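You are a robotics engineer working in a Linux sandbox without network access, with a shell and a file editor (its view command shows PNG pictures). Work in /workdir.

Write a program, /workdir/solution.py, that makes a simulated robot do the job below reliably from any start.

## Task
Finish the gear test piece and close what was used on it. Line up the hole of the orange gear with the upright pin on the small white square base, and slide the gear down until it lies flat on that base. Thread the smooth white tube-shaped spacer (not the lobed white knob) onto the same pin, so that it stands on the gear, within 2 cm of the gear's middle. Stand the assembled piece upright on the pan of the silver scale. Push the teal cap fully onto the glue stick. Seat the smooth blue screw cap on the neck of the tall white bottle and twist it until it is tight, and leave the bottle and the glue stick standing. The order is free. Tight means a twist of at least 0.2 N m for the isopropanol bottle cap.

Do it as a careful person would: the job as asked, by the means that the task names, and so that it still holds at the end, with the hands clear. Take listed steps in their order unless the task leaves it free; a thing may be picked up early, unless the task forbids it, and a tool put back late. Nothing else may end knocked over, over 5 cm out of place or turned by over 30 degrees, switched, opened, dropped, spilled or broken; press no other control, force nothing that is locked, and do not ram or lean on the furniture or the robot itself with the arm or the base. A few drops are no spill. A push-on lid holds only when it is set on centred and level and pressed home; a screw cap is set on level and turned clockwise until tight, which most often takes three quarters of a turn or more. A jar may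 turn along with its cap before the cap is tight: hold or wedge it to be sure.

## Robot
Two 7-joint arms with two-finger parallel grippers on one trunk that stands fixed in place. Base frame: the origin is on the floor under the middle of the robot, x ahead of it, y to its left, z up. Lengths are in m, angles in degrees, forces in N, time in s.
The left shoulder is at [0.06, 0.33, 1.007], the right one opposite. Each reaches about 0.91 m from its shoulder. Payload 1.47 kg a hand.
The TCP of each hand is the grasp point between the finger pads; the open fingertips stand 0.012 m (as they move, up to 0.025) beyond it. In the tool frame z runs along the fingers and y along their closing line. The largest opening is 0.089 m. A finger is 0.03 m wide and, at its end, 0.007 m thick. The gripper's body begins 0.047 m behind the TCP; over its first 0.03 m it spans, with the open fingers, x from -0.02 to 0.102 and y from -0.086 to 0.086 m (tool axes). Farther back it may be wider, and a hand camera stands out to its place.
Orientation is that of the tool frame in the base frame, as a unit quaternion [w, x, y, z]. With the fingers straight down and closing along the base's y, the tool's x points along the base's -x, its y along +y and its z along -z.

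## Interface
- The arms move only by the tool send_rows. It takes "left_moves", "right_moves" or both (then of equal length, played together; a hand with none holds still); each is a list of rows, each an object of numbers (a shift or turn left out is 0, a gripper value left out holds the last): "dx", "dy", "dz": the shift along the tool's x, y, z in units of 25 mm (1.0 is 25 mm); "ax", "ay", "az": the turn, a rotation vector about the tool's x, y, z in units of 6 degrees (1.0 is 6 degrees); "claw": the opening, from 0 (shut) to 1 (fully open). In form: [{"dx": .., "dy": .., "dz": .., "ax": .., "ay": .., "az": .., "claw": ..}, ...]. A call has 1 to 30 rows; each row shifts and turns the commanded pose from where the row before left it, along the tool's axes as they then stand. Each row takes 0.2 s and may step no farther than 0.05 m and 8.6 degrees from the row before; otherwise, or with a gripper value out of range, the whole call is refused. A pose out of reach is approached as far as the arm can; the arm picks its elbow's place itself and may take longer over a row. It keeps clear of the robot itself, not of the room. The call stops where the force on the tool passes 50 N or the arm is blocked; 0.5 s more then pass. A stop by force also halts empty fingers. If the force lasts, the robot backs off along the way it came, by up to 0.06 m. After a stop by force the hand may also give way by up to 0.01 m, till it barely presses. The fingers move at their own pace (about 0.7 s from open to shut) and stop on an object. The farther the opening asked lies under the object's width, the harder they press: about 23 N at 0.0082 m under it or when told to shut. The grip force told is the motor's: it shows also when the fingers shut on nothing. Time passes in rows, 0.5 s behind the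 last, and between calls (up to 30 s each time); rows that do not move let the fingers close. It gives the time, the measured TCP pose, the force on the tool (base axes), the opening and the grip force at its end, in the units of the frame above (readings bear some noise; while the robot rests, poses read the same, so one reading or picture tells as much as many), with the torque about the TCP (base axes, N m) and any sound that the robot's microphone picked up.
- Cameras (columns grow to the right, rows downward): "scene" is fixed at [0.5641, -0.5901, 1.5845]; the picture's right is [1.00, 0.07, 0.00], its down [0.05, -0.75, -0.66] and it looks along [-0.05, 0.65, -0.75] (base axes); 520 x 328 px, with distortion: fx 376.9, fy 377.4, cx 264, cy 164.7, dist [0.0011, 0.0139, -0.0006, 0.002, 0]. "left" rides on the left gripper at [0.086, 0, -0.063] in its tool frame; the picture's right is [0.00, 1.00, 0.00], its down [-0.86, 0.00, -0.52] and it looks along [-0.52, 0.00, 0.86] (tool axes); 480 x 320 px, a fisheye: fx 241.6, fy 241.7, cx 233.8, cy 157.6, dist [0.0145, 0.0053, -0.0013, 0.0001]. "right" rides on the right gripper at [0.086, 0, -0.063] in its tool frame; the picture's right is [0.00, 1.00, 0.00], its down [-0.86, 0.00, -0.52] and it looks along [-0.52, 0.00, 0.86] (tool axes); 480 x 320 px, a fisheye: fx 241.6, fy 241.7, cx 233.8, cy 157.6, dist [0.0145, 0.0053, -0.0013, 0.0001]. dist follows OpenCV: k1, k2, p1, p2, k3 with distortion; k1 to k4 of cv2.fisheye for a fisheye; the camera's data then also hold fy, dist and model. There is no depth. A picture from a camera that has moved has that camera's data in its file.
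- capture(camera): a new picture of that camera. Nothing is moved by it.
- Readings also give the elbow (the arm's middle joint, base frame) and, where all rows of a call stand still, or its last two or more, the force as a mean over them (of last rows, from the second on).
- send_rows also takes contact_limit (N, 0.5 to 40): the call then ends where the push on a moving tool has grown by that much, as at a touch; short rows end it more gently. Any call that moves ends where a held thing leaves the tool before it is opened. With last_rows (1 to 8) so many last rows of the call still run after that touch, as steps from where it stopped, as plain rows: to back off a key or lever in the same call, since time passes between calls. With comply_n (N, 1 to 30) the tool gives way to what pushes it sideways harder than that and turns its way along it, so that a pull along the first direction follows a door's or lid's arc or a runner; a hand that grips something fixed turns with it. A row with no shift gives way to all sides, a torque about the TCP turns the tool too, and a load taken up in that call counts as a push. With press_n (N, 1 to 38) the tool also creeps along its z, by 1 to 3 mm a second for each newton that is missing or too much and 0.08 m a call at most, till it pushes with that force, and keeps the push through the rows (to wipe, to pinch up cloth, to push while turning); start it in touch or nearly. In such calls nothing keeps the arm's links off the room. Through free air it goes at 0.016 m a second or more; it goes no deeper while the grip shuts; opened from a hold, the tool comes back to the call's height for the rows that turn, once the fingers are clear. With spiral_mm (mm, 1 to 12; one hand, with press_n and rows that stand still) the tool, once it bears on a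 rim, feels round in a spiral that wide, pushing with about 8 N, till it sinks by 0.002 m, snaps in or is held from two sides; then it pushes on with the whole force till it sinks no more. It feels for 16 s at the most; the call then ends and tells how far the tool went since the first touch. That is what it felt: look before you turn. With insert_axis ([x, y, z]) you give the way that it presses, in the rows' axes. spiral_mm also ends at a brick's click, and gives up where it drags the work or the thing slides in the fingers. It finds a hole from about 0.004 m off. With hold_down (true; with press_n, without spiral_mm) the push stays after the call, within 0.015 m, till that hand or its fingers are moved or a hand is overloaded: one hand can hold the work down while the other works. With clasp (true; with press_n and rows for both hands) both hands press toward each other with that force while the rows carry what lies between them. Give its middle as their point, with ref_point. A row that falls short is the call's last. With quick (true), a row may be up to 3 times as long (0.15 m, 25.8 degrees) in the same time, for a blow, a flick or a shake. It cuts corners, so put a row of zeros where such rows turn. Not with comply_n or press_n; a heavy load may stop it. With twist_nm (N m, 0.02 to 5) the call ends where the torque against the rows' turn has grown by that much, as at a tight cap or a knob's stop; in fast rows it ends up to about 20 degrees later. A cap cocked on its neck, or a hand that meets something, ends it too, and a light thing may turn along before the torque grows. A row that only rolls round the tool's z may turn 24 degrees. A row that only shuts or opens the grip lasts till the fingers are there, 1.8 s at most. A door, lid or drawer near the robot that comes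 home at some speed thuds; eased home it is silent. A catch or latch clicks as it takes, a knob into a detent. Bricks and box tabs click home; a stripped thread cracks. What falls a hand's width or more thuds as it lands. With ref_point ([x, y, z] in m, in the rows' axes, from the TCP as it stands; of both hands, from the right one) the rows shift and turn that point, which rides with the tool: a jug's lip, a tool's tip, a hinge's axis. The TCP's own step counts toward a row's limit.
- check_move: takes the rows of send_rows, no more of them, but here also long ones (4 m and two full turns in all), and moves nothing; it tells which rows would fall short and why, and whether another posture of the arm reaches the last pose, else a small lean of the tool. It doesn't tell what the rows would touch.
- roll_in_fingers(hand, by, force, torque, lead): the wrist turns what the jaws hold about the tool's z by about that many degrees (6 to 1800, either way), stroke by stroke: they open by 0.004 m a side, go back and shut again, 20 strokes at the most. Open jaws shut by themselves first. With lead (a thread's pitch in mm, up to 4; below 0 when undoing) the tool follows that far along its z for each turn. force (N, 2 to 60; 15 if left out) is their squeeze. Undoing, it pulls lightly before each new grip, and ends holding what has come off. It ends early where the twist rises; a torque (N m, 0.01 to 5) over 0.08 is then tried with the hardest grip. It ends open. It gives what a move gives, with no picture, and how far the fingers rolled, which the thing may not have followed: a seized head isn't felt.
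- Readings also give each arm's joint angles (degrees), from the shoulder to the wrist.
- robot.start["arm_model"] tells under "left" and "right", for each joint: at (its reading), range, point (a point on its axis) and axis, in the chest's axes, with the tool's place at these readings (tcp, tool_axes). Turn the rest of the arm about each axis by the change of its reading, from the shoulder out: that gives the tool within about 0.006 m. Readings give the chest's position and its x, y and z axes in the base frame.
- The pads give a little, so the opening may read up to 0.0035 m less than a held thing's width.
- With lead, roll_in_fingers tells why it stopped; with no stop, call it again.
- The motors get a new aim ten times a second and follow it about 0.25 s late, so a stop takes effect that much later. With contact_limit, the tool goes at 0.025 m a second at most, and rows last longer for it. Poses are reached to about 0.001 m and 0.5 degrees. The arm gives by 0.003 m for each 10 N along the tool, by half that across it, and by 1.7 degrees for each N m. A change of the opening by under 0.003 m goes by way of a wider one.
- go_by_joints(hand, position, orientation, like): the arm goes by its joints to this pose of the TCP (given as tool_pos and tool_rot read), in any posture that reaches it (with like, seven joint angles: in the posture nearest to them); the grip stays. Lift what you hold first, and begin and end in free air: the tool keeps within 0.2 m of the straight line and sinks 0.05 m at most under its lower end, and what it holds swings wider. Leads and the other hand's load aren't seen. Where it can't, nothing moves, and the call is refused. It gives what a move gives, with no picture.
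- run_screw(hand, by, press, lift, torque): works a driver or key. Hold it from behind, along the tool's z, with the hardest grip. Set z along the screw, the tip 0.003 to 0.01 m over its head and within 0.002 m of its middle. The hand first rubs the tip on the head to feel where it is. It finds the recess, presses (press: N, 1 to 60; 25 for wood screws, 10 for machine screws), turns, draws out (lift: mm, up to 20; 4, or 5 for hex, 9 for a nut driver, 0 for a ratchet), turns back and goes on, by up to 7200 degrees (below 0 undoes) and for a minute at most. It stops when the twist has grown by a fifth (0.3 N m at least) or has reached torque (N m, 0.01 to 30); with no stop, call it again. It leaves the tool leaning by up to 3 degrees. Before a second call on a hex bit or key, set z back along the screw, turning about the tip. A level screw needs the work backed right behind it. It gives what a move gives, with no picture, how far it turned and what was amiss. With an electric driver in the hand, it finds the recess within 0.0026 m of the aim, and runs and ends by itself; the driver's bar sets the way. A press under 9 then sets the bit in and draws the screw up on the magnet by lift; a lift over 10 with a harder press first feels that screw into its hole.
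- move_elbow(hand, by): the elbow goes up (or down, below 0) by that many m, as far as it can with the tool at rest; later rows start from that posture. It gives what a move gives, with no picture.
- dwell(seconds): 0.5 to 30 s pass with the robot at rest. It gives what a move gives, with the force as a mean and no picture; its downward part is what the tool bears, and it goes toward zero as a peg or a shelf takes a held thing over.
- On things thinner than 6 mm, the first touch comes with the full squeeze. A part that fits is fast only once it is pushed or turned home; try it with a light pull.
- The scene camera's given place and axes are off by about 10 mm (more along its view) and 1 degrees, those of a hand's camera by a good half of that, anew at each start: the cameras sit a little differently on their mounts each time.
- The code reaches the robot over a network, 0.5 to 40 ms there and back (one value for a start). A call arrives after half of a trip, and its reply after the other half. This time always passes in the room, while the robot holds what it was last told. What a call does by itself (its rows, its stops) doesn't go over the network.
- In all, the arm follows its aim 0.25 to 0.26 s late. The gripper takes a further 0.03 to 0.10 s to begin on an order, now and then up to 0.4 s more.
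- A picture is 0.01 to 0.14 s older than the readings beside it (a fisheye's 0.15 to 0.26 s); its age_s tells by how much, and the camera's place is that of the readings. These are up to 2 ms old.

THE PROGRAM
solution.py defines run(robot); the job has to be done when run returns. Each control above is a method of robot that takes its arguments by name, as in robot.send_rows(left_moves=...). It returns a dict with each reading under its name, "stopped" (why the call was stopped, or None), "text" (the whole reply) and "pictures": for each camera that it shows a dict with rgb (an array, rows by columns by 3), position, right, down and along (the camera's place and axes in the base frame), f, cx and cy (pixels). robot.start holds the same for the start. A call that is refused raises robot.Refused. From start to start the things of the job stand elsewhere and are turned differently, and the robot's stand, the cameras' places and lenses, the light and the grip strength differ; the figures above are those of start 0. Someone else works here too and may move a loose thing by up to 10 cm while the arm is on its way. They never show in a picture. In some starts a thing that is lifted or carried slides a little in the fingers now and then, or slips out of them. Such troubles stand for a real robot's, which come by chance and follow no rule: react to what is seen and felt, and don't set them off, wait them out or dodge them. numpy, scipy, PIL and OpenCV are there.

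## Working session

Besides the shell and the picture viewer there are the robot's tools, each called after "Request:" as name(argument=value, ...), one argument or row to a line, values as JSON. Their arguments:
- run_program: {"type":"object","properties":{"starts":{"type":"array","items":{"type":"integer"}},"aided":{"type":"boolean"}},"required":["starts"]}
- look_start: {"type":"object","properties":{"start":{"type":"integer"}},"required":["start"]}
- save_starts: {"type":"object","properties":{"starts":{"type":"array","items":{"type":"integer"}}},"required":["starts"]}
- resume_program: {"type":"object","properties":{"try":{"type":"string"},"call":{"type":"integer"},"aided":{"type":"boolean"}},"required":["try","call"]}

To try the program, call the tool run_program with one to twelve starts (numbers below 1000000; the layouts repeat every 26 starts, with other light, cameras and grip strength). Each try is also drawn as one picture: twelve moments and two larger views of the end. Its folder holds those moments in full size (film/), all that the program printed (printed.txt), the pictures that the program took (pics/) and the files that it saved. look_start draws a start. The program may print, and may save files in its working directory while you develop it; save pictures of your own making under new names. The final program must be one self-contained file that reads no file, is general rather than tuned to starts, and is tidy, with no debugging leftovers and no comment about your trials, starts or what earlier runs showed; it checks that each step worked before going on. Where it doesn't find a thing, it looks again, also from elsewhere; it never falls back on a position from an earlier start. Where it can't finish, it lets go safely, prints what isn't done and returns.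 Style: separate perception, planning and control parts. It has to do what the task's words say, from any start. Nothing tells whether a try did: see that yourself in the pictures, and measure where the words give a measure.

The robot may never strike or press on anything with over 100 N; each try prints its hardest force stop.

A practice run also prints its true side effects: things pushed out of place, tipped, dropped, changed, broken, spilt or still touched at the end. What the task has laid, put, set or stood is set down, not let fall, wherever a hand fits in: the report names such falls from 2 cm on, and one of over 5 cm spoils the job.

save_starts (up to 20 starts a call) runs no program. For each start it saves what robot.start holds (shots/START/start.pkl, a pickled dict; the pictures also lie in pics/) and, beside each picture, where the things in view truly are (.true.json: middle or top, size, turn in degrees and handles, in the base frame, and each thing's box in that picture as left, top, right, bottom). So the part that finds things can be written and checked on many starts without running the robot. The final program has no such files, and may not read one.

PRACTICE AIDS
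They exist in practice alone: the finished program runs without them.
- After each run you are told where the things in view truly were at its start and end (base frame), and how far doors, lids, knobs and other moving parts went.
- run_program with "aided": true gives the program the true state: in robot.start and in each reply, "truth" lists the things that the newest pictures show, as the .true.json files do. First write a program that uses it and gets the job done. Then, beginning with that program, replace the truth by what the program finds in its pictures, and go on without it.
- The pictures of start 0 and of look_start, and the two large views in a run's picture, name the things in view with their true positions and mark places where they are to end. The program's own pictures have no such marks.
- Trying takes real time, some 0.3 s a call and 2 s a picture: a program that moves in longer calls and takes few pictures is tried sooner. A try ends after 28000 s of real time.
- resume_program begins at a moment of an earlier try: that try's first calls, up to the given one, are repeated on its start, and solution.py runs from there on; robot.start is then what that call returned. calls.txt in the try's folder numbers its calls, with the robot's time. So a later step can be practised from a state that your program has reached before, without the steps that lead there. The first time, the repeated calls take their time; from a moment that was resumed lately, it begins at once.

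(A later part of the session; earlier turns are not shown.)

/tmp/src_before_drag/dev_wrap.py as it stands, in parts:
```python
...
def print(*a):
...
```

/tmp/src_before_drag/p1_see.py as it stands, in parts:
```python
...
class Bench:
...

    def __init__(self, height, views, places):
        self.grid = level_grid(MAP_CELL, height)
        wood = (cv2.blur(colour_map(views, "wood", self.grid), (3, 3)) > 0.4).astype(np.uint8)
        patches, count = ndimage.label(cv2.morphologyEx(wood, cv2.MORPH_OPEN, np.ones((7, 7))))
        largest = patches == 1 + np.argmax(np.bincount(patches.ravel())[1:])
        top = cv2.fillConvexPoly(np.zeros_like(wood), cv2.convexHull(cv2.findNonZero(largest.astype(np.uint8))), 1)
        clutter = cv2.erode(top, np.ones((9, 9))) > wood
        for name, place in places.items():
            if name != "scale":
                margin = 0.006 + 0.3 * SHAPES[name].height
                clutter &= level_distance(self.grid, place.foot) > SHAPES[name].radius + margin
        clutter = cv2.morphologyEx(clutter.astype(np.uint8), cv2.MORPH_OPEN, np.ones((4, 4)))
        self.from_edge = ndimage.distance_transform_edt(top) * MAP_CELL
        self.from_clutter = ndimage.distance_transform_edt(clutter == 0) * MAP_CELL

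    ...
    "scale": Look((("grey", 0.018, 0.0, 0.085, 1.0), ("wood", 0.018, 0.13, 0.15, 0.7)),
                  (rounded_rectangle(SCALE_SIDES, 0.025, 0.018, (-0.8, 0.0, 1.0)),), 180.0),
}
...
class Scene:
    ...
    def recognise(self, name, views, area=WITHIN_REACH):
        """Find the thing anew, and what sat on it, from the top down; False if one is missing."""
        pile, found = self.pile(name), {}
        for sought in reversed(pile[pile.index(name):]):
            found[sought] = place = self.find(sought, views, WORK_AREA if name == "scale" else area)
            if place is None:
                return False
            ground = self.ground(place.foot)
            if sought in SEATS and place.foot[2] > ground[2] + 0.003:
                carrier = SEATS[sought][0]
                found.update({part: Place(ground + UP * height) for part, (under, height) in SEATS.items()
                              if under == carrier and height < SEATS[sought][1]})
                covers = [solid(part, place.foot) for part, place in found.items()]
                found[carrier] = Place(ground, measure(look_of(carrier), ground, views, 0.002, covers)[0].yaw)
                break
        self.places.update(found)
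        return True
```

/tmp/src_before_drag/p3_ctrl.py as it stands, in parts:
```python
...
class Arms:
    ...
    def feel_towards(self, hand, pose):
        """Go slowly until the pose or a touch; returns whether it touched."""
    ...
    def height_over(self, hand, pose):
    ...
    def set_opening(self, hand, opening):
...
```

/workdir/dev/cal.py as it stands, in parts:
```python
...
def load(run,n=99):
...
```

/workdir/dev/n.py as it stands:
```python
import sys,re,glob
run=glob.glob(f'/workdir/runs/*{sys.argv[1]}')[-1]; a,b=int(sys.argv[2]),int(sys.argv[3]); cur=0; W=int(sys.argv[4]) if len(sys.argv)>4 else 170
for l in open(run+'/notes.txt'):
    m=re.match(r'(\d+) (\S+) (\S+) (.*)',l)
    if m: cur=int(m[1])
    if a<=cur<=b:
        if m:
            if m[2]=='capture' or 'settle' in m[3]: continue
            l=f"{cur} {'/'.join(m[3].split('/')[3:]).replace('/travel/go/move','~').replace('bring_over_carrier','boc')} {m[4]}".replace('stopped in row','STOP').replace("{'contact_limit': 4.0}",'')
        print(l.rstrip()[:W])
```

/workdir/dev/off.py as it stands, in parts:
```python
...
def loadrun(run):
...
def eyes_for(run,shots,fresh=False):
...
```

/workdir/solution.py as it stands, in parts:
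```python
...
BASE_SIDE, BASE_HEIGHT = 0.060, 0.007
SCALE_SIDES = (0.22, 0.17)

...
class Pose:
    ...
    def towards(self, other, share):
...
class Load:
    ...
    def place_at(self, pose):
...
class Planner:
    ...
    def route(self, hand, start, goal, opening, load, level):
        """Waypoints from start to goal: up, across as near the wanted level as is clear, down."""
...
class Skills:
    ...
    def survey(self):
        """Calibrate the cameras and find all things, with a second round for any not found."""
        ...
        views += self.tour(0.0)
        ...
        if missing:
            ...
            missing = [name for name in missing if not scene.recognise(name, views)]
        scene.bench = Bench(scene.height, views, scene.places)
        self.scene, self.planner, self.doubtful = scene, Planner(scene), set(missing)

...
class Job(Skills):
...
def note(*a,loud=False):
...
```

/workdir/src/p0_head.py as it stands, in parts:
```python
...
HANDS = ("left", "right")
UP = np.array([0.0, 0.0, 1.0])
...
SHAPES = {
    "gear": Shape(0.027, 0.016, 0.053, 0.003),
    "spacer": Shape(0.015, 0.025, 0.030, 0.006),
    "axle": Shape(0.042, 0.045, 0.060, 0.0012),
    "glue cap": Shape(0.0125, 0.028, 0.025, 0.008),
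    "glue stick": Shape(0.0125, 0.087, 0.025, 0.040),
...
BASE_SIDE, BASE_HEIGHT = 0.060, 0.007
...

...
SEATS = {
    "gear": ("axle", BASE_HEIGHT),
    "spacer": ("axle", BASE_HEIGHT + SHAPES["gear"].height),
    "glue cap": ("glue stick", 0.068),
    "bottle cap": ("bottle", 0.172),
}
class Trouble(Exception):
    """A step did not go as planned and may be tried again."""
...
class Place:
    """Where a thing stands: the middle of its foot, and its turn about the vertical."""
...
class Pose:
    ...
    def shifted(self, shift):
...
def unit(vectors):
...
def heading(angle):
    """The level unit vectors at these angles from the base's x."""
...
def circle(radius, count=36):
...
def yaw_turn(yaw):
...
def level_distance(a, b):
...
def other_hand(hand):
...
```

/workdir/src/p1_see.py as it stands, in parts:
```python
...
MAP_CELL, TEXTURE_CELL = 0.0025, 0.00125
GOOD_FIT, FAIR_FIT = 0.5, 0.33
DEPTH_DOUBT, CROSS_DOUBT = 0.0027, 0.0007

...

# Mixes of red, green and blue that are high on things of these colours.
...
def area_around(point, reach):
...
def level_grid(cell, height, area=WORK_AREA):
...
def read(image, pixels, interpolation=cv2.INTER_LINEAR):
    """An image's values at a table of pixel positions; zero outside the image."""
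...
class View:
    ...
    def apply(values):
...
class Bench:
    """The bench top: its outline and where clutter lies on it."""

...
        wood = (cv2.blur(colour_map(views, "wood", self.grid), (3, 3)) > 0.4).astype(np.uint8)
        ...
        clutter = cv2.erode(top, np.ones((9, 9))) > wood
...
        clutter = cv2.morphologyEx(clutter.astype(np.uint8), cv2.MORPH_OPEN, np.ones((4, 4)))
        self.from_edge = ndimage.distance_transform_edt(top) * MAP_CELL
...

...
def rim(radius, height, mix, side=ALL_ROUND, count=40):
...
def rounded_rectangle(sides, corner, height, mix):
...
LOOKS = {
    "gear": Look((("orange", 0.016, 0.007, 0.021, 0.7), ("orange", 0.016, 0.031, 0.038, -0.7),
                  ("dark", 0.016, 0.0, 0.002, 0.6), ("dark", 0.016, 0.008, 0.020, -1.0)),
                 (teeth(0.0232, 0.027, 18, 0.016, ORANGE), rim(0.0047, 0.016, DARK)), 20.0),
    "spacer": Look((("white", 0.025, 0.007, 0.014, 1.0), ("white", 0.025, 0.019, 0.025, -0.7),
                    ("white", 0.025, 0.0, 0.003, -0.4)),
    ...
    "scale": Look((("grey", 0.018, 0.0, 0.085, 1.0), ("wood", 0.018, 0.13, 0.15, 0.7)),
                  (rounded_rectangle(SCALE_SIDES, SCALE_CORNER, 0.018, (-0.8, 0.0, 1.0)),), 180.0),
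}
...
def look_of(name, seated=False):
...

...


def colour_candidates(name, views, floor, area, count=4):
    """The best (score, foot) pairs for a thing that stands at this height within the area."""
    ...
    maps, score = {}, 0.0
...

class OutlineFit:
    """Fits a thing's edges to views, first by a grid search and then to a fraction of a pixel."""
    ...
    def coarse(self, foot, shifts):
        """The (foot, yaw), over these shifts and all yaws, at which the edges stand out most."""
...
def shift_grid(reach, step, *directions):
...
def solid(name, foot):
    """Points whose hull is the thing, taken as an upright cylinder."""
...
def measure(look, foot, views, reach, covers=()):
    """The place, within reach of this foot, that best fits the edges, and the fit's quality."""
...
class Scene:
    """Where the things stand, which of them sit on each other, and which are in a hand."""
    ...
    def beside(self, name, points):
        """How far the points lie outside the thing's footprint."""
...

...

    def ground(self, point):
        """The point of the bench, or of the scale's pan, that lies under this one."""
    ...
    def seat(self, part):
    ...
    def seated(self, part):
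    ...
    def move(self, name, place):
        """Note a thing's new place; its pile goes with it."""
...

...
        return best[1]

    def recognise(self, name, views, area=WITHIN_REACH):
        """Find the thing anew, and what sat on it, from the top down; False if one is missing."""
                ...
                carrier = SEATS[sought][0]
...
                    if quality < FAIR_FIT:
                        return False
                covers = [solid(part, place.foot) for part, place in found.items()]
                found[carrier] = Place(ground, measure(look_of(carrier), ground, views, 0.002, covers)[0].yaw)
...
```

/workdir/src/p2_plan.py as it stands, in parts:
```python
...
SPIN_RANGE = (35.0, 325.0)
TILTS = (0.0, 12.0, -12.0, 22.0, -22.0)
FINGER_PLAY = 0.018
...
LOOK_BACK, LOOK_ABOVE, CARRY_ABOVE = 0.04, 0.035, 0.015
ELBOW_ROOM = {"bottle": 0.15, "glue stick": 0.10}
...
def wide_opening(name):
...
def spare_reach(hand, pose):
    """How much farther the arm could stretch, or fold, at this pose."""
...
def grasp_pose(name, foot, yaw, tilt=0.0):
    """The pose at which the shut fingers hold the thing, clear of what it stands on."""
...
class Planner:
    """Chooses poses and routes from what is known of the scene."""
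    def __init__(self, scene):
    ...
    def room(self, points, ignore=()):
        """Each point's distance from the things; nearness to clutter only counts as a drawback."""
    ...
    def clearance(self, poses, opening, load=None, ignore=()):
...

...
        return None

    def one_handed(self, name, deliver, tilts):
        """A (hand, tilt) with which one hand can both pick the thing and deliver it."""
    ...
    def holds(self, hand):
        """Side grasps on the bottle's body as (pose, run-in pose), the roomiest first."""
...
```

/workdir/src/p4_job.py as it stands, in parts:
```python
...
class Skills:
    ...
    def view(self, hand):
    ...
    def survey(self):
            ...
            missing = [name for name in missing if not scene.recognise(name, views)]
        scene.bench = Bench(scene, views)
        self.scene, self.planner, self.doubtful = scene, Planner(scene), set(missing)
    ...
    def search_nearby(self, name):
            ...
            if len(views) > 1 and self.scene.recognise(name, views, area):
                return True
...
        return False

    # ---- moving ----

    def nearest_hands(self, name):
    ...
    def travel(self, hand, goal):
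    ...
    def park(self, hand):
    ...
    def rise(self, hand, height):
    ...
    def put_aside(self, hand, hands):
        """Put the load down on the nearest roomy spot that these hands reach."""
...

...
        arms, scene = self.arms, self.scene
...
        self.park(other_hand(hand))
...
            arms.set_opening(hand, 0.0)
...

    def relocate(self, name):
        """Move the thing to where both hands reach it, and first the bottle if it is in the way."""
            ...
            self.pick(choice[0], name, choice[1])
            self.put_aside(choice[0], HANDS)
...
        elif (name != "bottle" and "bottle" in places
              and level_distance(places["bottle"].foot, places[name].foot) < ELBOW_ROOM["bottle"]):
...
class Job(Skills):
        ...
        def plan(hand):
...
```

View /workdir/view/a.png

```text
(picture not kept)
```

```bash
cd /workdir && cp -r src /tmp/src_before_drag && python - <<'E'
import re
def sub(f,a,b,n=1):
    s=open(f).read(); assert s.count(a)>=1,(f,a); open(f,'w').write(s.replace(a,b,n))
f='src/p1_see.py'
sub(f,'''DEPTH_DOUBT, CROSS_DOUBT = 0.0027, 0.0007
''','''DEPTH_DOUBT, CROSS_DOUBT = 0.0027, 0.0007

# With its base on the scale's rim the piece leans outward, and its spacer stands this high.
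LEANS, LEANING_SEAT = (15.0, 23.0, 31.0), 0.032
''')
sub(f,'''    def __init__(self, height, views, places):
        self.grid = level_grid(MAP_CELL, height)''','''    def __init__(self, scene, views):
        self.grid = level_grid(MAP_CELL, scene.height)''')
sub(f,'''        for name, place in places.items():
            if name != "scale":
                margin = 0.006 + 0.3 * SHAPES[name].height
                clutter &= level_distance(self.grid, place.foot) > SHAPES[name].radius + margin
''','''        for name in scene.places:
            clutter &= scene.beside(name, self.grid) > 0.006 + 0.3 * SHAPES[name].height
''')
sub(f,'''def colour_candidates(name''','''def leaning_look(direction, lean):
    """The spacer's looks when its top is tipped by this angle in this direction."""
    look, top = LOOKS["spacer"], UP * SHAPES["spacer"].height
    turn = Rotation.from_rotvec(lean * np.cross(UP, direction), degrees=True)
    edges = [replace(edge, points=top + turn.apply(edge.points - top)) for edge in look.edges]
    return replace(look, edges=edges)


def colour_candidates(name''')
sub(f,'''    def ground(self, point):''','''    def away_from_scale(self, point):
        """The level direction in which the point lies from the scale's rim."""
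        turn = yaw_turn(self.places["scale"].yaw)
        local = ((point - self.places["scale"].foot) @ turn)[:2]
        half = np.array(SCALE_SIDES) / 2 - SCALE_CORNER
        return turn[:, :2] @ unit(local - np.clip(local, -half, half))

    def ground(self, point):''')
sub(f,'rounded_rectangle(SCALE_SIDES, 0.025,','rounded_rectangle(SCALE_SIDES, SCALE_CORNER,')
sub('src/p0_head.py','SCALE_SIDES = (0.22, 0.17)','SCALE_SIDES, SCALE_CORNER = (0.22, 0.17), 0.025')
sub(f,'''    def recognise(self, name''','''    def find_leaning(self, views, area):
        """The spacer's foot on a piece that leans on the scale's rim, or None."""
        best = (GOOD_FIT, None)
        candidates = colour_candidates("spacer", views, self.height + LEANING_SEAT, area, 8)
        for (_, foot), lean in product(candidates, LEANS):
            if 0.0 < self.beside("scale", foot) < 0.07:
                fit = OutlineFit(leaning_look(self.away_from_scale(foot), lean), views)
                start = fit.coarse(foot, shift_grid(0.006, 0.0015, *np.eye(3)))
                place, quality = fit.fine(*start, free_height=True)
                if quality > best[0]:
                    best = (quality, place.foot)
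        return best[1]

    def recognise(self, name''')
sub(f,'''                found.update({part: Place(ground + UP * height) for part, (under, height) in SEATS.items()
                              if under == carrier and height < SEATS[sought][1]})
''','''                if sought == "spacer":
                    found["gear"], quality = measure(look_of("gear", True), ground + UP * BASE_HEIGHT,
                                                     views, 0.002, [solid(sought, place.foot)])
                    if quality < FAIR_FIT:
                        return False
''')
f='src/p2_plan.py'
sub(f,'''    def one_handed(self''','''    def drag(self, hand, foot):
        """The (grasp, end) poses for drawing the piece from the scale by its spacer, or None."""
        scene, pile = self.scene, self.scene.pile("axle")
        outward = scene.away_from_scale(foot)
        yaw = np.degrees(np.arctan2(outward[1], outward[0]))
        gap = max(DRAG_GAP - scene.beside("scale", foot), 0.02)
        base = scene.ground(foot) + circle(SHAPES["axle"].radius)
        shifts = [gap / np.cos(np.radians(swing)) * heading(yaw + swing) for swing in (0, 25, -25, 45, -45)]
        shift = max(shifts, key=lambda shift: min(self.room(base + shift, pile + ["scale"]).min(), 0.02))
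        for tilt in TILTS:
            grasps = [grasp_pose("spacer", foot + UP * 0.005, yaw + turn, tilt) for turn in (0, 180)]
            options = [(grasp, grasp.shifted(shift + UP * 0.05)) for grasp in grasps]
            if plan := self.best(hand, options, "spacer", pile):
                return plan[0], plan[0].shifted(shift)
        return None

    def one_handed(self''')
sub(f,'''FINGER_PLAY = 0.018
''','''TILTS = (0.0, 12.0, -12.0, 22.0, -22.0)
FINGER_PLAY = 0.018
DRAG_GAP = 0.08
''')
f='src/p4_job.py'
sub(f,'''TILTS = (0.0, 12.0, -12.0, 22.0, -22.0)
''','')
sub(f,'Bench(scene.height, views, scene.places)','Bench(scene, views)')
sub(f,'''                return True
        return False

    # ---- moving''','''                return True
        if name == "axle" and self.scene.seated("spacer"):
            spacer = self.scene.find_leaning(views, area)
            if spacer is not None:
                self.draw_from_scale(spacer)
        return False

    # ---- moving''')
sub(f,'''    def relocate(self, name):''','''    def draw_from_scale(self, foot):
        """Free a piece that leans on the scale or stands too near it, by its spacer's foot."""
        arms, scene = self.arms, self.scene
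        self.doubtful.add("axle")
        scene.move("axle", Place(scene.ground(foot)))
        plans = {hand: self.planner.drag(hand, foot) for hand in HANDS}
        hand = next((hand for hand in self.nearest_hands("axle") if plans[hand]), None)
        if not hand:
            raise Trouble("no hand can draw the piece away from the scale")
        grasp, end = plans[hand]
        self.park(other_hand(hand))
        arms.set_opening(hand, wide_opening("spacer"))
        self.travel(hand, grasp.shifted(UP * 0.05))
        if not arms.feel_towards(hand, grasp) or arms.height_over(hand, grasp) < 0.006:
            arms.set_opening(hand, 0.0)
            if arms.holds(hand, SHAPES["spacer"].grip_width):
                arms.feel_towards(hand, end)
            arms.set_opening(hand, wide_opening("spacer"))
        self.rise(hand, grasp.point[2] + 0.05)
        raise Trouble("the piece had to be drawn away from the scale")

    def relocate(self, name):''')
sub(f,'''            self.put_aside(choice[0], HANDS)
        elif''','''            self.put_aside(choice[0], HANDS)
        elif (name == "axle" and self.scene.seated("spacer")
              and 0.0 < self.scene.beside("scale", places["axle"].foot) < DRAG_GAP - 0.02):
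            self.draw_from_scale(places["spacer"].foot)
        elif''')
E
cat > dev/t9.py <<'E'
from off import *
run='020_start206'; shots=loadrun(run); e,V=eyes_for(run,shots)
sc=Scene(e.height)
for n in sorted(SHAPES,key=lambda n:n!='scale'): sc.recognise(n,V)
sc.bench=Bench(sc,V)
S=[s for s in shots if 117<=s[0]<=126]; W=[e.view(*s[1:4]) for s in S]
_f=OutlineFit.fine
def fine(s,*a,**k):
    p,q=_f(s,*a,**k)
    if k: print(p.foot*1e3,q)
    return p,q
OutlineFit.fine=fine
t=time.time(); f=sc.find_leaning(W,area_around(np.array([.667,-.07]),.2)); print(f,time.time()-t,sc.beside('scale',f),sc.away_from_scale(f))
s,log=pickle.load(open(f'/workdir/runs/{run}/log.pkl','rb'))
for x in log[124][2]['truth']:
    if x['name'] in('printed spacer','printed test axle'): print({k:v for k,v in x.items() if k!='box'})
sc.places['gear']=Place(sc.seat('gear')); sc.places['spacer']=Place(sc.seat('spacer')); sc.move('axle',Place(sc.ground(f)))
for h in HANDS: print(Planner(sc).drag(h,f))
E
cd dev; OMP_NUM_THREADS=1 python t9.py
```

```text
[663.69 -26.78 792.01] 0.9587738792373874
[663.69 -26.62 792.11] 0.9317739162089544
[663.74 -26.37 792.25] 0.7666666666666667
[ 678.47 -264.19  790.75] 0.20115565517530412
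[ 679.92 -262.42  791.45] 0.23124539636596073
[ 668.1  -266.11  780.12] 0.23631746633587294
[ 834.69 -275.59  798.41] 0.18902786778593345
[ 831.73 -275.44  798.38] 0.1483774441540443
[ 834.28 -275.78  800.08] 0.049910790048965224
[ 850.5  -274.5   798.27] 0.0
[ 849.   -276.    798.27] 0.0
[ 850.5  -276.    798.27] 0.0
[645.02 -35.32 793.15] 0.2068160591123777
[645.07 -35.41 793.18] 0.22051119708633665
[645.11 -35.46 793.41] 0.20125324778231177
[ 0.66 -0.03  0.79] 0.40688419342041016 0.038424198933474124 [-0.  1.  0.]
{'name': 'printed spacer', 'centre': [0.664, -0.031, 0.805], 'size': [0.03, 0.029, 0.025], 'yaw': 97.0, 'tilt': 20, 'foot_top_z': [0.787, 0.822]}
{'name': 'printed test axle', 'centre': [0.665, -0.037, 0.792], 'size': [0.06, 0.06, 0.045], 'yaw': 84.0, 'tilt': 20, 'foot_top_z': [0.76, 0.824]}
(Pose(point=array([ 0.66, -0.03,  0.83]), yaw=np.float64(90.10758766010544), tilt=0.0), Pose(point=array([0.66, 0.01, 0.83]), yaw=np.float64(90.10758766010544), tilt=0.0))
(Pose(point=array([ 0.66, -0.03,  0.83]), yaw=np.float64(270.1075876601054), tilt=0.0), Pose(point=array([0.66, 0.01, 0.83]), yaw=np.float64(270.1075876601054), tilt=0.0))
```

```bash
cd /workdir/runs; grep -l "left the tool" */notes.txt | while read f; do grep -B3 "^[0-9].*left the tool" $f | grep -E "^[0-9]+ send_rows" | tail -2 | sed -E 's/send_rows [a-z_]+\/[a-z_]+\///; s/F\[.*\] Tz[-0-9.]+//; s/j7.*stopped in/ /; s/\(.*//' | tail -1 | sed "s|^|${f%/*} |" | cut -c1-170; done; ls -d */ | wc -l; grep -h "slipped" */notes.txt | sort | uniq -c; ls 019_start126; tail -25 019_start126/solution.py | cut -c1-220
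```

```text
013_start21 141 travel/move  | r t166.8 [0.5549, 0.0353, 0.836]  w0.0002   row 8 
013_start7 84 line_up/approach/travel/move  | l t88.1 [0.4844, 0.2008, 0.873]  w0.0002   row 10 
016_start21 141 finish_piece/fetch/relocate/put_aside/travel/go/move  | l t184.6 [0.5781, 0.2356, 0.8175]  w0.0554   row 8 
017_start115 123 finish_piece/approach/travel/go/move  | r t167.3 [0.4753, 0.1697, 0.8363]  w0.0552   row 10 
018_start123 106 finish_piece/approach/travel/go/move  | r t136.5 [0.6252, -0.0038, 0.8361]  w0.0553   row 10 
018_start127 81 finish_piece/bring_over_carrier/approach/travel/go/move  | l t104.1 [0.5232, -0.0182, 0.8721]  w0.0   row 21 
018_start131 121 finish_piece/approach/travel/go/move  | r t149.7 [0.6213, -0.0472, 0.8375]  w0.055   row 8 
020_start205 84 finish_piece/bring_over_carrier/approach/travel/go/move  | l t119.4 [0.5211, -0.018, 0.8708]  w0.0   row 21 
020_start206 114 finish_piece/approach/travel/go/move  | r t162.7 [0.6678, -0.0729, 0.8352]  w0.0555   row 13 
63
calls.txt
film
film.png
printed.txt
solution.py
import numpy as np
def run(robot):
    out=[]
    for i in range(22):
        r=robot.send_rows(right_moves=[{"az":1/6},{"dx":0.},{"dx":0.}])
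        s=[robot.dwell(seconds=.5) for _ in range(3)]
        out.append(f"{np.mean([x['right_wrist_torque'][2] for x in s]):.2f}/{np.mean([x['left_wrist_torque'][2] for x in s]):.2f}@{r['right_joint angles'][6]}{r.get('heard') or ''}{r['stopped'] or ''}")
    print(' '.join(out))
```

```bash
cd /workdir; cat dev/build.sh; cat > src/dev_fault.py <<'E'

# ---- development only: drop a load on purpose, to practise the recovery
_go=Skills.go; _done=[]
def _go2(self,hand,route):
    load=self.loads[hand]
    if load and load.name==FAULT and not _done and len(route)>2:
        rng=np.random.default_rng(int(abs(self.start['left_tool_pos'][0])*1e4)+int(self.start['pictures']['left']['rgb'].sum()))
        P=[a.towards(b,s) for a,b in zip(route[:2],route[1:3]) for s in np.linspace(0,1,60)]
        if FAULT=='axle':
            d=rng.uniform(-.004,.048); k=next((i for i,p in enumerate(P) if self.scene.beside('scale',load.place_at(p).foot)<d),None)
        else: d=k=int(rng.uniform(10,119))
        if k is not None:
            _done.append(1); note('FAULT',d,loud=True)
            _go(self,hand,[route[0]]+([route[1]] if k>=60 else [])+[P[k]])
            self.arms.set_opening(hand,SHAPES[FAULT].grip_width+.008); raise Trouble('dropped on purpose')
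    _go(self,hand,route)
Skills.go=_go2
_att=Job.attempt
def _att2(self,step,things): return _att(self,step,things) if FAULT in things else True
Job.attempt=_att2
E
cat > dev/fault.sh <<'E'
#!/bin/bash
cd /workdir; dev/build.sh; echo "FAULT='$1'" >> solution.py; cat src/dev_fault.py >> solution.py; python -m py_compile solution.py
E
chmod +x dev/fault.sh; dev/fault.sh axle; tail -3 solution.py
```

```text
#!/bin/sh
cd /workdir/src
if [ "$1" = final ]; then cat p0_head.py p1_see.py p2_plan.py p3_ctrl.py p4_job.py > ../solution.py
else cat p0_head.py p1_see.py p2_plan.py p3_ctrl.py p4_job.py dev_wrap.py > ../solution.py; fi
python -c "import ast;ast.parse(open('/workdir/solution.py').read())"; python -m pyflakes ../solution.py 2>/dev/null; wc -l ../solution.py
1717 ../solution.py
_att=Job.attempt
def _att2(self,step,things): return _att(self,step,things) if FAULT in things else True
Job.attempt=_att2
```

Request:
run_program(
  starts=[206,210,211,212,213,214,215,216],
  aided=true,
)

```text
start 206: the program ran to its end; ended at 220 s after 158 calls; force stops 0; side effects: none; picture: runs/021_start206/film.png
truly, at the start (base frame, m): printed gear middle [0.415, 0.16, 0.768], turned -82.0 degrees; test axle foot top [0.576, 0.025, 0.767], turned 32.0 degrees; printed spacer middle [0.478, 0.14, 0.772], turned -41.0 degrees; printed test axle middle [0.576, 0.025, 0.782], turned 32.0 degrees; kitchen scale pan top [0.758, -0.15, 0.778], turned -90.0 degrees; glue stick middle [0.527, 0.128, 0.803], turned -164.0 degrees; isopropanol bottle middle [0.48, -0.064, 0.851], turned -7.0 degrees; isopropanol bottle cap middle [0.5, -0.25, 0.768], turned -90.0 degrees; glue stick cap middle [0.45, 0.23, 0.774], turned -90.0 degrees
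truly, at the end (base frame, m): printed gear middle [0.738, -0.15, 0.794], turned -114.0 degrees; test axle foot top [0.739, -0.15, 0.785], turned 100.0 degrees; printed spacer middle [0.741, -0.149, 0.814], turned 126.0 degrees; printed test axle middle [0.739, -0.15, 0.8], turned 100.0 degrees; kitchen scale pan top [0.758, -0.15, 0.778], turned -90.0 degrees; glue stick middle [0.527, 0.128, 0.803], turned -164.0 degrees; isopropanol bottle middle [0.48, -0.064, 0.851], turned -7.0 degrees
truly, parts that move: kitchen scale tare button slides from 0 (shut) to 2 (open) mm: -0 at the start, -0 to -0 on the way, -0 at the end
86 in hand spacer later [-2.3   0.44  1.12] true [-0.61 -1.03  0.5 ]
110 FAULT 0.002294078371406878
111 Trouble: the move was stopped: stopped in row 11 (right hand): the held thing left the tool; the commanded pos
129 Trouble: the piece had to be drawn away from the scale

start 210: the program ran to its end; ended at 236 s after 176 calls; force stops 0; side effects: none; picture: runs/021_start210/film.png
truly, at the start (base frame, m): printed gear middle [0.42, 0.335, 0.768], turned 47.0 degrees; test axle foot top [0.517, 0.055, 0.767], turned -71.0 degrees; printed spacer middle [0.475, 0.171, 0.772], turned 0.0 degrees; printed test axle middle [0.517, 0.055, 0.782], turned -71.0 degrees; kitchen scale pan top [0.758, -0.15, 0.778], turned -90.0 degrees; glue stick middle [0.557, 0.437, 0.803], turned -29.0 degrees; isopropanol bottle middle [0.516, -0.122, 0.851], turned -15.0 degrees; glue stick cap middle [0.45, 0.23, 0.774], turned -90.0 degrees; isopropanol bottle cap middle [0.5, -0.25, 0.768], turned -90.0 degrees
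truly, at the end (base frame, m): printed gear middle [0.741, -0.15, 0.794], turned -85.0 degrees; test axle foot top [0.74, -0.151, 0.785], turned -170.0 degrees; printed spacer middle [0.739, -0.151, 0.814], turned -105.0 degrees; printed test axle middle [0.74, -0.151, 0.8], turned -170.0 degrees; kitchen scale pan top [0.758, -0.15, 0.778], turned -90.0 degrees; glue stick middle [0.557, 0.437, 0.803], turned -29.0 degrees; isopropanol bottle middle [0.516, -0.122, 0.851], turned -15.0 degrees
truly, parts that move: kitchen scale tare button slides from 0 (shut) to 2 (open) mm: -0 at the start, -0 to -0 on the way, -0 at the end
83 in hand spacer later [-3.44 -0.3   2.29] true [-0.67 -0.9  -0.22]
124 FAULT 0.02020093013033945
126 Trouble: dropped on purpose
144 Trouble: the piece had to be drawn away from the scale

start 211: the program ran to its end; ended at 202 s after 154 calls; force stops 0; side effects: none; picture: runs/021_start211/film.png
truly, at the start (base frame, m): printed gear middle [0.423, 0.166, 0.768], turned 164.0 degrees; test axle foot top [0.529, 0.194, 0.767], turned -167.0 degrees; printed spacer middle [0.487, 0.024, 0.772], turned -154.0 degrees; printed test axle middle [0.529, 0.194, 0.782], turned -167.0 degrees; kitchen scale pan top [0.808, -0.1, 0.778], turned -90.0 degrees; glue stick middle [0.615, 0.402, 0.803], turned 127.0 degrees; isopropanol bottle middle [0.606, 0.068, 0.851], turned -7.0 degrees; glue stick cap middle [0.5, 0.28, 0.774], turned -90.0 degrees
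truly, at the end (base frame, m): printed gear middle [0.79, -0.097, 0.794], turned 156.0 degrees; test axle foot top [0.791, -0.098, 0.785], turned -160.0 degrees; printed spacer middle [0.789, -0.098, 0.814], turned -124.0 degrees; printed test axle middle [0.791, -0.098, 0.8], turned -160.0 degrees; kitchen scale pan top [0.808, -0.1, 0.778], turned -90.0 degrees; glue stick middle [0.615, 0.402, 0.803], turned 127.0 degrees; isopropanol bottle middle [0.606, 0.068, 0.851], turned -7.0 degrees
truly, parts that move: kitchen scale tare button slides from 0 (shut) to 2 (open) mm: -0 at the start, -0 to -0 on the way, -0 at the end
118 FAULT 0.01681967338056596
121 Trouble: dropped on purpose

start 212: the program ran to its end; ended at 257 s after 183 calls; force stops 0; side effects: axle stand was dropped, not set down; picture: runs/021_start212/film.png
truly, at the start (base frame, m): printed gear middle [0.586, 0.338, 0.768], turned 48.0 degrees; test axle foot top [0.608, 0.24, 0.767], turned 79.0 degrees; printed spacer middle [0.453, -0.016, 0.772], turned -115.0 degrees; printed test axle middle [0.608, 0.24, 0.782], turned 79.0 degrees; kitchen scale pan top [0.808, -0.15, 0.778], turned -90.0 degrees; glue stick middle [0.421, 0.057, 0.803], turned 123.0 degrees; isopropanol bottle middle [0.584, -0.008, 0.851], turned 64.0 degrees; glue stick cap middle [0.5, 0.23, 0.774], turned -90.0 degrees; isopropanol bottle cap middle [0.55, -0.25, 0.768], turned -90.0 degrees
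truly, at the end (base frame, m): printed gear middle [0.743, -0.007, 0.776], turned -172.0 degrees; test axle foot top [0.743, -0.008, 0.767], turned 177.0 degrees; printed spacer middle [0.743, -0.006, 0.796], turned -9.0 degrees; printed test axle middle [0.743, -0.008, 0.782], turned 177.0 degrees; kitchen scale pan top [0.808, -0.15, 0.778], turned -90.0 degrees; glue stick middle [0.421, 0.057, 0.803], turned 123.0 degrees; isopropanol bottle middle [0.584, -0.008, 0.851], turned 64.0 degrees
truly, parts that move: kitchen scale tare button slides from 0 (shut) to 2 (open) mm: -0 at the start, -0 to -0 on the way, -0 at the end
125 FAULT 0.008904653065832773
127 Trouble: dropped on purpose
134 Trouble: no hand can draw the piece away from the scale
140 Trouble: no hand can draw the piece away from the scale
152 Trouble: no hand can draw the piece away from the scale
158 Trouble: no hand can draw the piece away from the scale
164 Trouble: no hand can draw the piece away from the scale
176 Trouble: no hand can draw the piece away from the scale
182 Trouble: no hand can draw the piece away from the scale
182 Not done: the test piece, assembled and on the scale

start 213: the program ran to its end; ended at 196 s after 144 calls; force stops 0; side effects: none; picture: runs/021_start213/film.png
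truly, at the start (base frame, m): printed gear middle [0.357, -0.059, 0.768], turned 46.0 degrees; test axle foot top [0.363, 0.187, 0.767], turned 150.0 degrees; printed spacer middle [0.336, 0.017, 0.772], turned 40.0 degrees; printed test axle middle [0.363, 0.187, 0.782], turned 150.0 degrees; kitchen scale pan top [0.708, -0.1, 0.778], turned -90.0 degrees; glue stick middle [0.443, 0.156, 0.803], turned -55.0 degrees; isopropanol bottle middle [0.384, -0.254, 0.851], turned -177.0 degrees; glue stick cap middle [0.4, 0.28, 0.774], turned -90.0 degrees; isopropanol bottle cap middle [0.45, -0.2, 0.768], turned -90.0 degrees; sponge middle [0.6, 0.19, 0.776]; kitchen scale tare button middle [0.604, -0.155, 0.779], slid to -0.0 (shut 0.0, open 0.002)
truly, at the end (base frame, m): printed gear middle [0.689, -0.099, 0.794], turned -44.0 degrees; test axle foot top [0.69, -0.1, 0.785], turned 110.0 degrees; printed spacer middle [0.689, -0.1, 0.814], turned 3.0 degrees; printed test axle middle [0.69, -0.1, 0.8], turned 110.0 degrees; kitchen scale pan top [0.708, -0.1, 0.778], turned -90.0 degrees; glue stick middle [0.443, 0.156, 0.803], turned -55.0 degrees; isopropanol bottle middle [0.384, -0.254, 0.851], turned -177.0 degrees; sanding block middle [0.585, 0.52, 0.775], turned -95.0 degrees; glue stick cap middle [0.4, 0.28, 0.774], turned -90.0 degrees
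truly, parts that move: kitchen scale tare button slides from 0 (shut) to 2 (open) mm: -0 at the start, -0 to -0 on the way, -0 at the end
112 FAULT 0.0053805707493748915
114 Trouble: dropped on purpose

start 214: the program ran to its end; ended at 230 s after 165 calls; force stops 0; side effects: none; picture: runs/021_start214/film.png
truly, at the start (base frame, m): printed gear middle [0.314, 0.218, 0.768], turned 77.0 degrees; test axle foot top [0.369, -0.002, 0.767], turned 164.0 degrees; printed spacer middle [0.375, -0.147, 0.772], turned -66.0 degrees; printed test axle middle [0.369, -0.002, 0.782], turned 164.0 degrees; kitchen scale pan top [0.708, -0.1, 0.778], turned -90.0 degrees; glue stick middle [0.465, 0.281, 0.803], turned 130.0 degrees; isopropanol bottle middle [0.505, 0.074, 0.851], turned 135.0 degrees; glue stick cap middle [0.4, 0.28, 0.774], turned -90.0 degrees; isopropanol bottle cap middle [0.45, -0.2, 0.768], turned -90.0 degrees; kitchen scale tare button middle [0.604, -0.155, 0.779], slid to -0.0 (shut 0.0, open 0.002)
truly, at the end (base frame, m): printed gear middle [0.689, -0.1, 0.794], turned -6.0 degrees; test axle foot top [0.69, -0.099, 0.785], turned 110.0 degrees; printed spacer middle [0.691, -0.1, 0.814], turned -155.0 degrees; printed test axle middle [0.69, -0.099, 0.8], turned 110.0 degrees; kitchen scale pan top [0.708, -0.1, 0.778], turned -90.0 degrees; glue stick middle [0.465, 0.281, 0.803], turned 130.0 degrees; isopropanol bottle middle [0.505, 0.074, 0.851], turned 135.0 degrees; sanding block middle [0.585, 0.52, 0.775], turned -95.0 degrees; glue stick cap middle [0.4, 0.28, 0.774], turned -90.0 degrees
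truly, parts that move: kitchen scale tare button slides from 0 (shut) to 2 (open) mm: -0 at the start, -0 to -0 on the way, -0 at the end
69 measure spacer 1 q 0.02 [ 366.1 -139.4  760.1] [-8.15  6.97]
116 FAULT 0.012042438425151902
118 Trouble: dropped on purpose
136 Trouble: the piece had to be drawn away from the scale

start 215: the program ran to its end; ended at 208 s after 148 calls; force stops 0; side effects: none; picture: runs/021_start215/film.png
truly, at the start (base frame, m): printed gear middle [0.497, 0.416, 0.768], turned 60.0 degrees; test axle foot top [0.503, 0.179, 0.767], turned 168.0 degrees; printed spacer middle [0.601, 0.244, 0.772], turned -96.0 degrees; printed test axle middle [0.503, 0.179, 0.782], turned 168.0 degrees; kitchen scale pan top [0.808, -0.05, 0.778], turned -90.0 degrees; glue stick middle [0.416, 0.241, 0.803], turned 43.0 degrees; isopropanol bottle middle [0.519, -0.059, 0.851], turned 49.0 degrees; glue stick cap middle [0.5, 0.33, 0.774], turned -90.0 degrees
truly, at the end (base frame, m): printed gear middle [0.788, -0.05, 0.794], turned 110.0 degrees; test axle foot top [0.789, -0.05, 0.785], turned -160.0 degrees; printed spacer middle [0.789, -0.05, 0.814], turned -43.0 degrees; printed test axle middle [0.789, -0.05, 0.8], turned -160.0 degrees; kitchen scale pan top [0.808, -0.05, 0.778], turned -90.0 degrees; glue stick middle [0.416, 0.241, 0.803], turned 43.0 degrees; isopropanol bottle middle [0.519, -0.059, 0.851], turned 49.0 degrees; glue stick cap middle [0.5, 0.33, 0.774], turned -90.0 degrees
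truly, parts that move: kitchen scale tare button slides from 0 (shut) to 2 (open) mm: -0 at the start, -0 to -0 on the way, -0 at the end
113 FAULT 0.01292133511097645
115 Trouble: dropped on purpose

start 216: the program ran to its end; ended at 239 s after 166 calls; force stops 0; side effects: none; picture: runs/021_start216/film.png
truly, at the start (base frame, m): printed gear middle [0.368, 0.149, 0.768], turned -73.0 degrees; test axle foot top [0.491, 0.086, 0.767], turned -77.0 degrees; printed spacer middle [0.594, -0.053, 0.772], turned 18.0 degrees; printed test axle middle [0.491, 0.086, 0.782], turned -77.0 degrees; kitchen scale pan top [0.758, -0.1, 0.778], turned -90.0 degrees; glue stick middle [0.516, 0.366, 0.803], turned 64.0 degrees; isopropanol bottle middle [0.397, -0.188, 0.851], turned -21.0 degrees; glue stick cap middle [0.45, 0.28, 0.774], turned -90.0 degrees; isopropanol bottle cap middle [0.5, -0.2, 0.768], turned -90.0 degrees
truly, at the end (base frame, m): printed gear middle [0.741, -0.099, 0.794], turned -159.0 degrees; test axle foot top [0.74, -0.1, 0.785], turned -160.0 degrees; printed spacer middle [0.739, -0.101, 0.814], turned -20.0 degrees; printed test axle middle [0.74, -0.1, 0.8], turned -160.0 degrees; kitchen scale pan top [0.758, -0.1, 0.778], turned -90.0 degrees; glue stick middle [0.516, 0.366, 0.803], turned 64.0 degrees; isopropanol bottle middle [0.397, -0.188, 0.851], turned -21.0 degrees; glue stick cap middle [0.45, 0.28, 0.774], turned -90.0 degrees
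truly, parts that move: kitchen scale tare button slides from 0 (shut) to 2 (open) mm: -0 at the start, -0 to -0 on the way, -0 at the end
115 FAULT 0.017272948656947226
117 Trouble: dropped on purpose
135 Trouble: the piece had to be drawn away from the scale
```

```bash
cd /workdir/dev; cat > t10.py <<'E'
from off import *
run='021_start212'; shots=loadrun(run); e,V=eyes_for(run,shots)
sc=Scene(e.height)
for n in sorted(SHAPES,key=lambda n:n!='scale'): sc.recognise(n,V)
sc.bench=Bench(sc,V); P=Planner(sc)
sc.places['gear']=Place(sc.seat('gear')); sc.places['spacer']=Place(sc.seat('spacer')); sc.move('axle',Place(np.array([.743,-.008,.76]),177.))
for h in HANDS:
  for t in (0,12,22,32,40):
    print(h,t,[ (int(y),round(spare_reach(h,grasp_pose('axle',sc.places['axle'].foot,y,t)),3),round(P.clearance([grasp_pose('axle',sc.places['axle'].foot,y,t)],.078,ignore=sc.pile('axle')),3)) for y in 177+np.arange(0,360,90)], bool(P.grasp(h,'axle',t)), bool(P.grasp(h,'axle',-t)))
E
OMP_NUM_THREADS=1 python t10.py; python n.py 021_start212 118 134 150; cat t5.py
```

```text
left 0 [(177, np.float64(-0.037), np.float64(0.003)), (267, np.float64(-0.037), np.float64(0.028)), (357, np.float64(-0.037), np.float64(0.003)), (447, np.float64(-0.037), np.float64(0.028))] False False
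left 12 [(177, np.float64(0.009), np.float64(0.004)), (267, np.float64(-0.06), 0.03), (357, np.float64(-0.087), np.float64(0.003)), (447, np.float64(-0.018), np.float64(0.02))] False False
left 22 [(177, np.float64(0.043), np.float64(-0.003)), (267, np.float64(-0.08), np.float64(0.028)), (357, np.float64(-0.129), np.float64(0.003)), (447, np.float64(-0.006), np.float64(0.017))] False False
left 32 [(177, np.float64(0.071), np.float64(-0.024)), (267, np.float64(-0.101), np.float64(0.026)), (357, np.float64(-0.17), np.float64(0.003)), (447, np.float64(0.004), np.float64(0.012))] False False
left 40 [(177, np.float64(0.088), np.float64(-0.024)), (267, np.float64(-0.118), np.float64(0.022)), (357, np.float64(-0.201), np.float64(0.003)), (447, np.float64(0.009), np.float64(0.007))] True False
right 0 [(177, np.float64(-0.03), np.float64(0.003)), (267, np.float64(-0.03), np.float64(0.028)), (357, np.float64(-0.03), np.float64(0.003)), (447, np.float64(-0.03), np.float64(0.028))] False False
right 12 [(177, np.float64(0.014), np.float64(0.004)), (267, np.float64(-0.008), 0.03), (357, np.float64(-0.078), np.float64(0.003)), (447, np.float64(-0.057), np.float64(0.02))] False False
right 22 [(177, np.float64(0.046), np.float64(-0.003)), (267, np.float64(0.008), np.float64(0.028)), (357, np.float64(-0.118), np.float64(0.003)), (447, np.float64(-0.08), np.float64(0.017))] False False
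right 32 [(177, np.float64(0.073), np.float64(-0.024)), (267, np.float64(0.021), np.float64(0.026)), (357, np.float64(-0.158), np.float64(0.003)), (447, np.float64(-0.104), np.float64(0.012))] True False
right 40 [(177, np.float64(0.09), np.float64(-0.024)), (267, np.float64(0.028), np.float64(0.022)), (357, np.float64(-0.189), np.float64(0.003)), (447, np.float64(-0.124), np.float64(0.007))] True False
   # measure axle 1 q 0.96 [539.4 150.1 760.5] [-0.17 -0.06]
120 finish_piece/fetch/pick/grip/feel_for_ground/_go2/go/move  | r t154.3 [0.538, 0.1505, 0.7971] F[-0.8, 0.8, 0.1] Tz0.02 w0.078 j7 81.6
121 finish_piece/fetch/pick/grip/feel_for_ground/feel_towards  | r t156.7 [0.5403, 0.1485, 0.7792] F[-0.5, -0.1, 0.9] Tz-0.05 w0.078 j7 81.8  STOP 9 (
125 finish_piece/fetch/pick/grip/set_opening  | r t160.9 [0.5385, 0.1499, 0.785] F[0.4, -0.3, 1.9] Tz0.04 w0.0597 j7 81.8
   # FAULT 0.008904653065832773
126 finish_piece/approach/travel/_go2/go/move  | r t167.0 [0.75, -0.0579, 0.917] F[1.1, 0.1, -1.2] Tz0.02 w0.0597 j7 26.5
127 finish_piece/approach/travel/_go2/set_opening  | r t167.9 [0.75, -0.0578, 0.9171] F[0.5, 0.0, 0.0] Tz0.01 w0.0685 j7 26.0 thud
   ! Trouble: dropped on purpose
128 recover/note_lost_loads/release/set_opening  | r t168.8 [0.75, -0.0578, 0.9171] F[0.2, 0.7, -0.1] Tz0.01 w0.0785 j7 26.0
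129 search/search_nearby/travel/_go2/go/move  | r t170.8 [0.6844, -0.0835, 0.9396] F[0.8, 0.3, -0.4] Tz0.0 w0.0785 j7 6.6
132 search/search_nearby/travel/_go2/go/move  | r t175.3 [0.7027, -0.129, 0.9406] F[-0.8, -0.2, -0.4] Tz-0.04 w0.0785 j7 78.1
   # measure spacer 2 q 0.59 [742.1  -1.2 760.5] [ 0.85 -3.93]
   # measure spacer 2 q 0.50 [911.1 134.8 760.5] [-0.12  2.03]
   # measure spacer 2 q 0.53 [ 714.6 -255.6  783.5] [-1.57 -0.87]
   # measure spacer 2 q 0.91 [744.   -6.3 783.5] [ 0.29 -1.55]
   # measure gear 2 q 0.76 [744.3  -6.2 767.5] [0.33 0.1 ]
   # measure axle 2 q 0.88 [743.9  -8.  760.5] [-0.07 -1.67]
   ! Trouble: no hand can draw the piece away from the scale
# planning-only simulation of the job over the layouts (optionally with one thing moved)
from off import *
import json,copy
base=pickle.load(open('../runs/013_start3/scene.pkl','rb'))
def layout(s):
    T={}
    for k in (s,s+26,s-26):
        for f in glob.glob(f'../shots/{k}/pics/*.true.json'):
            t=json.load(open(f)); upd(T,{'truth':t if isinstance(t,list) else t['things']})
    sc=copy.deepcopy(base); d=(T['scale'].foot-base.places['scale'].foot)*[1,1,0]
    old=dict(sc.places); sc.places.clear(); sc.bench.grid=sc.bench.grid+d.astype(np.float32); sc.height=.76
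    for n in SHAPES: sc.places[n]=T.get(n) or Place(old[n].foot+d)
    return sc
class FakeArms:
    def __init__(s): s.p={h:parking_pose(h) for h in HANDS}; s.o={h:.089 for h in HANDS}; s.t=0; s.bad=[]
    def pose(s,h): return unwound(h,s.p[h])
    def opening(s,h): return s.o[h]
    def set_opening(s,h,o): s.o[h]=max(o,.03)
    def holds(s,h,w): return True
    def move(s,routes,step=0):
        for h,r in routes.items():
            if min(spare_reach(h,p) for p in r)<-.002: s.bad.append('reach')
            s.p[h]=r[-1]
    def rows(s,h,r,step=0): return r
    def play(s,d,**k):
        for h,r in d.items(): s.p[h]=r[-1]
        return 'twist_nm' in k
    def settle(s,h,p): s.p[h]=p
    def feel_towards(s,h,p):
        st=sys._getframe(1).f_code.co_name; d={'set_down':.008,'lower_home':.006,'feel_for_ground':.006}.get(st,0); s.p[h]=p.shifted(UP*d); return d>0
    def height_over(s,h,p): return s.p[h].point[2]-p.point[2]
    def press(s,*a,**k): return 'snap'
    def twist(s,h): return .3
    def can_follow(s,h,r): return True
    def __getattr__(s,n): raise AttributeError(n)
class FakeJob(Job):
    def __init__(s,sc):
        s.arms=FakeArms(); s.scene=sc; s.planner=Planner(sc); s.loads=dict.fromkeys(HANDS); s.doubtful=set(); s.holder=None; s.ev=[]
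    def survey(s): pass
    def view(s,h): return 1
    def observe(s,h,n): return 1
    def search(s,n): s.doubtful.discard(n)
    def grip(s,h,n,p): s.ev.append(f"{h[0].upper()}:{n}"+(f"@{p.tilt:.0f}" if p.tilt else '')); super().grip(h,n,p)
    def put_aside(s,h,hs): s.ev[-1]+='*'; super().put_aside(h,hs)
import off; off.measure_load=lambda l,v:l
def sim(sc):
    out=[]; off.print=lambda *a: out.append(a[0]) if not a[0].startswith('Done') else None
    j=FakeJob(sc); j.run(); return j.ev,sorted(set(out)),j.arms.bad
if __name__=='__main__':
    for s in range(1,27): print(s,*sim(layout(s)),flush=True)
```

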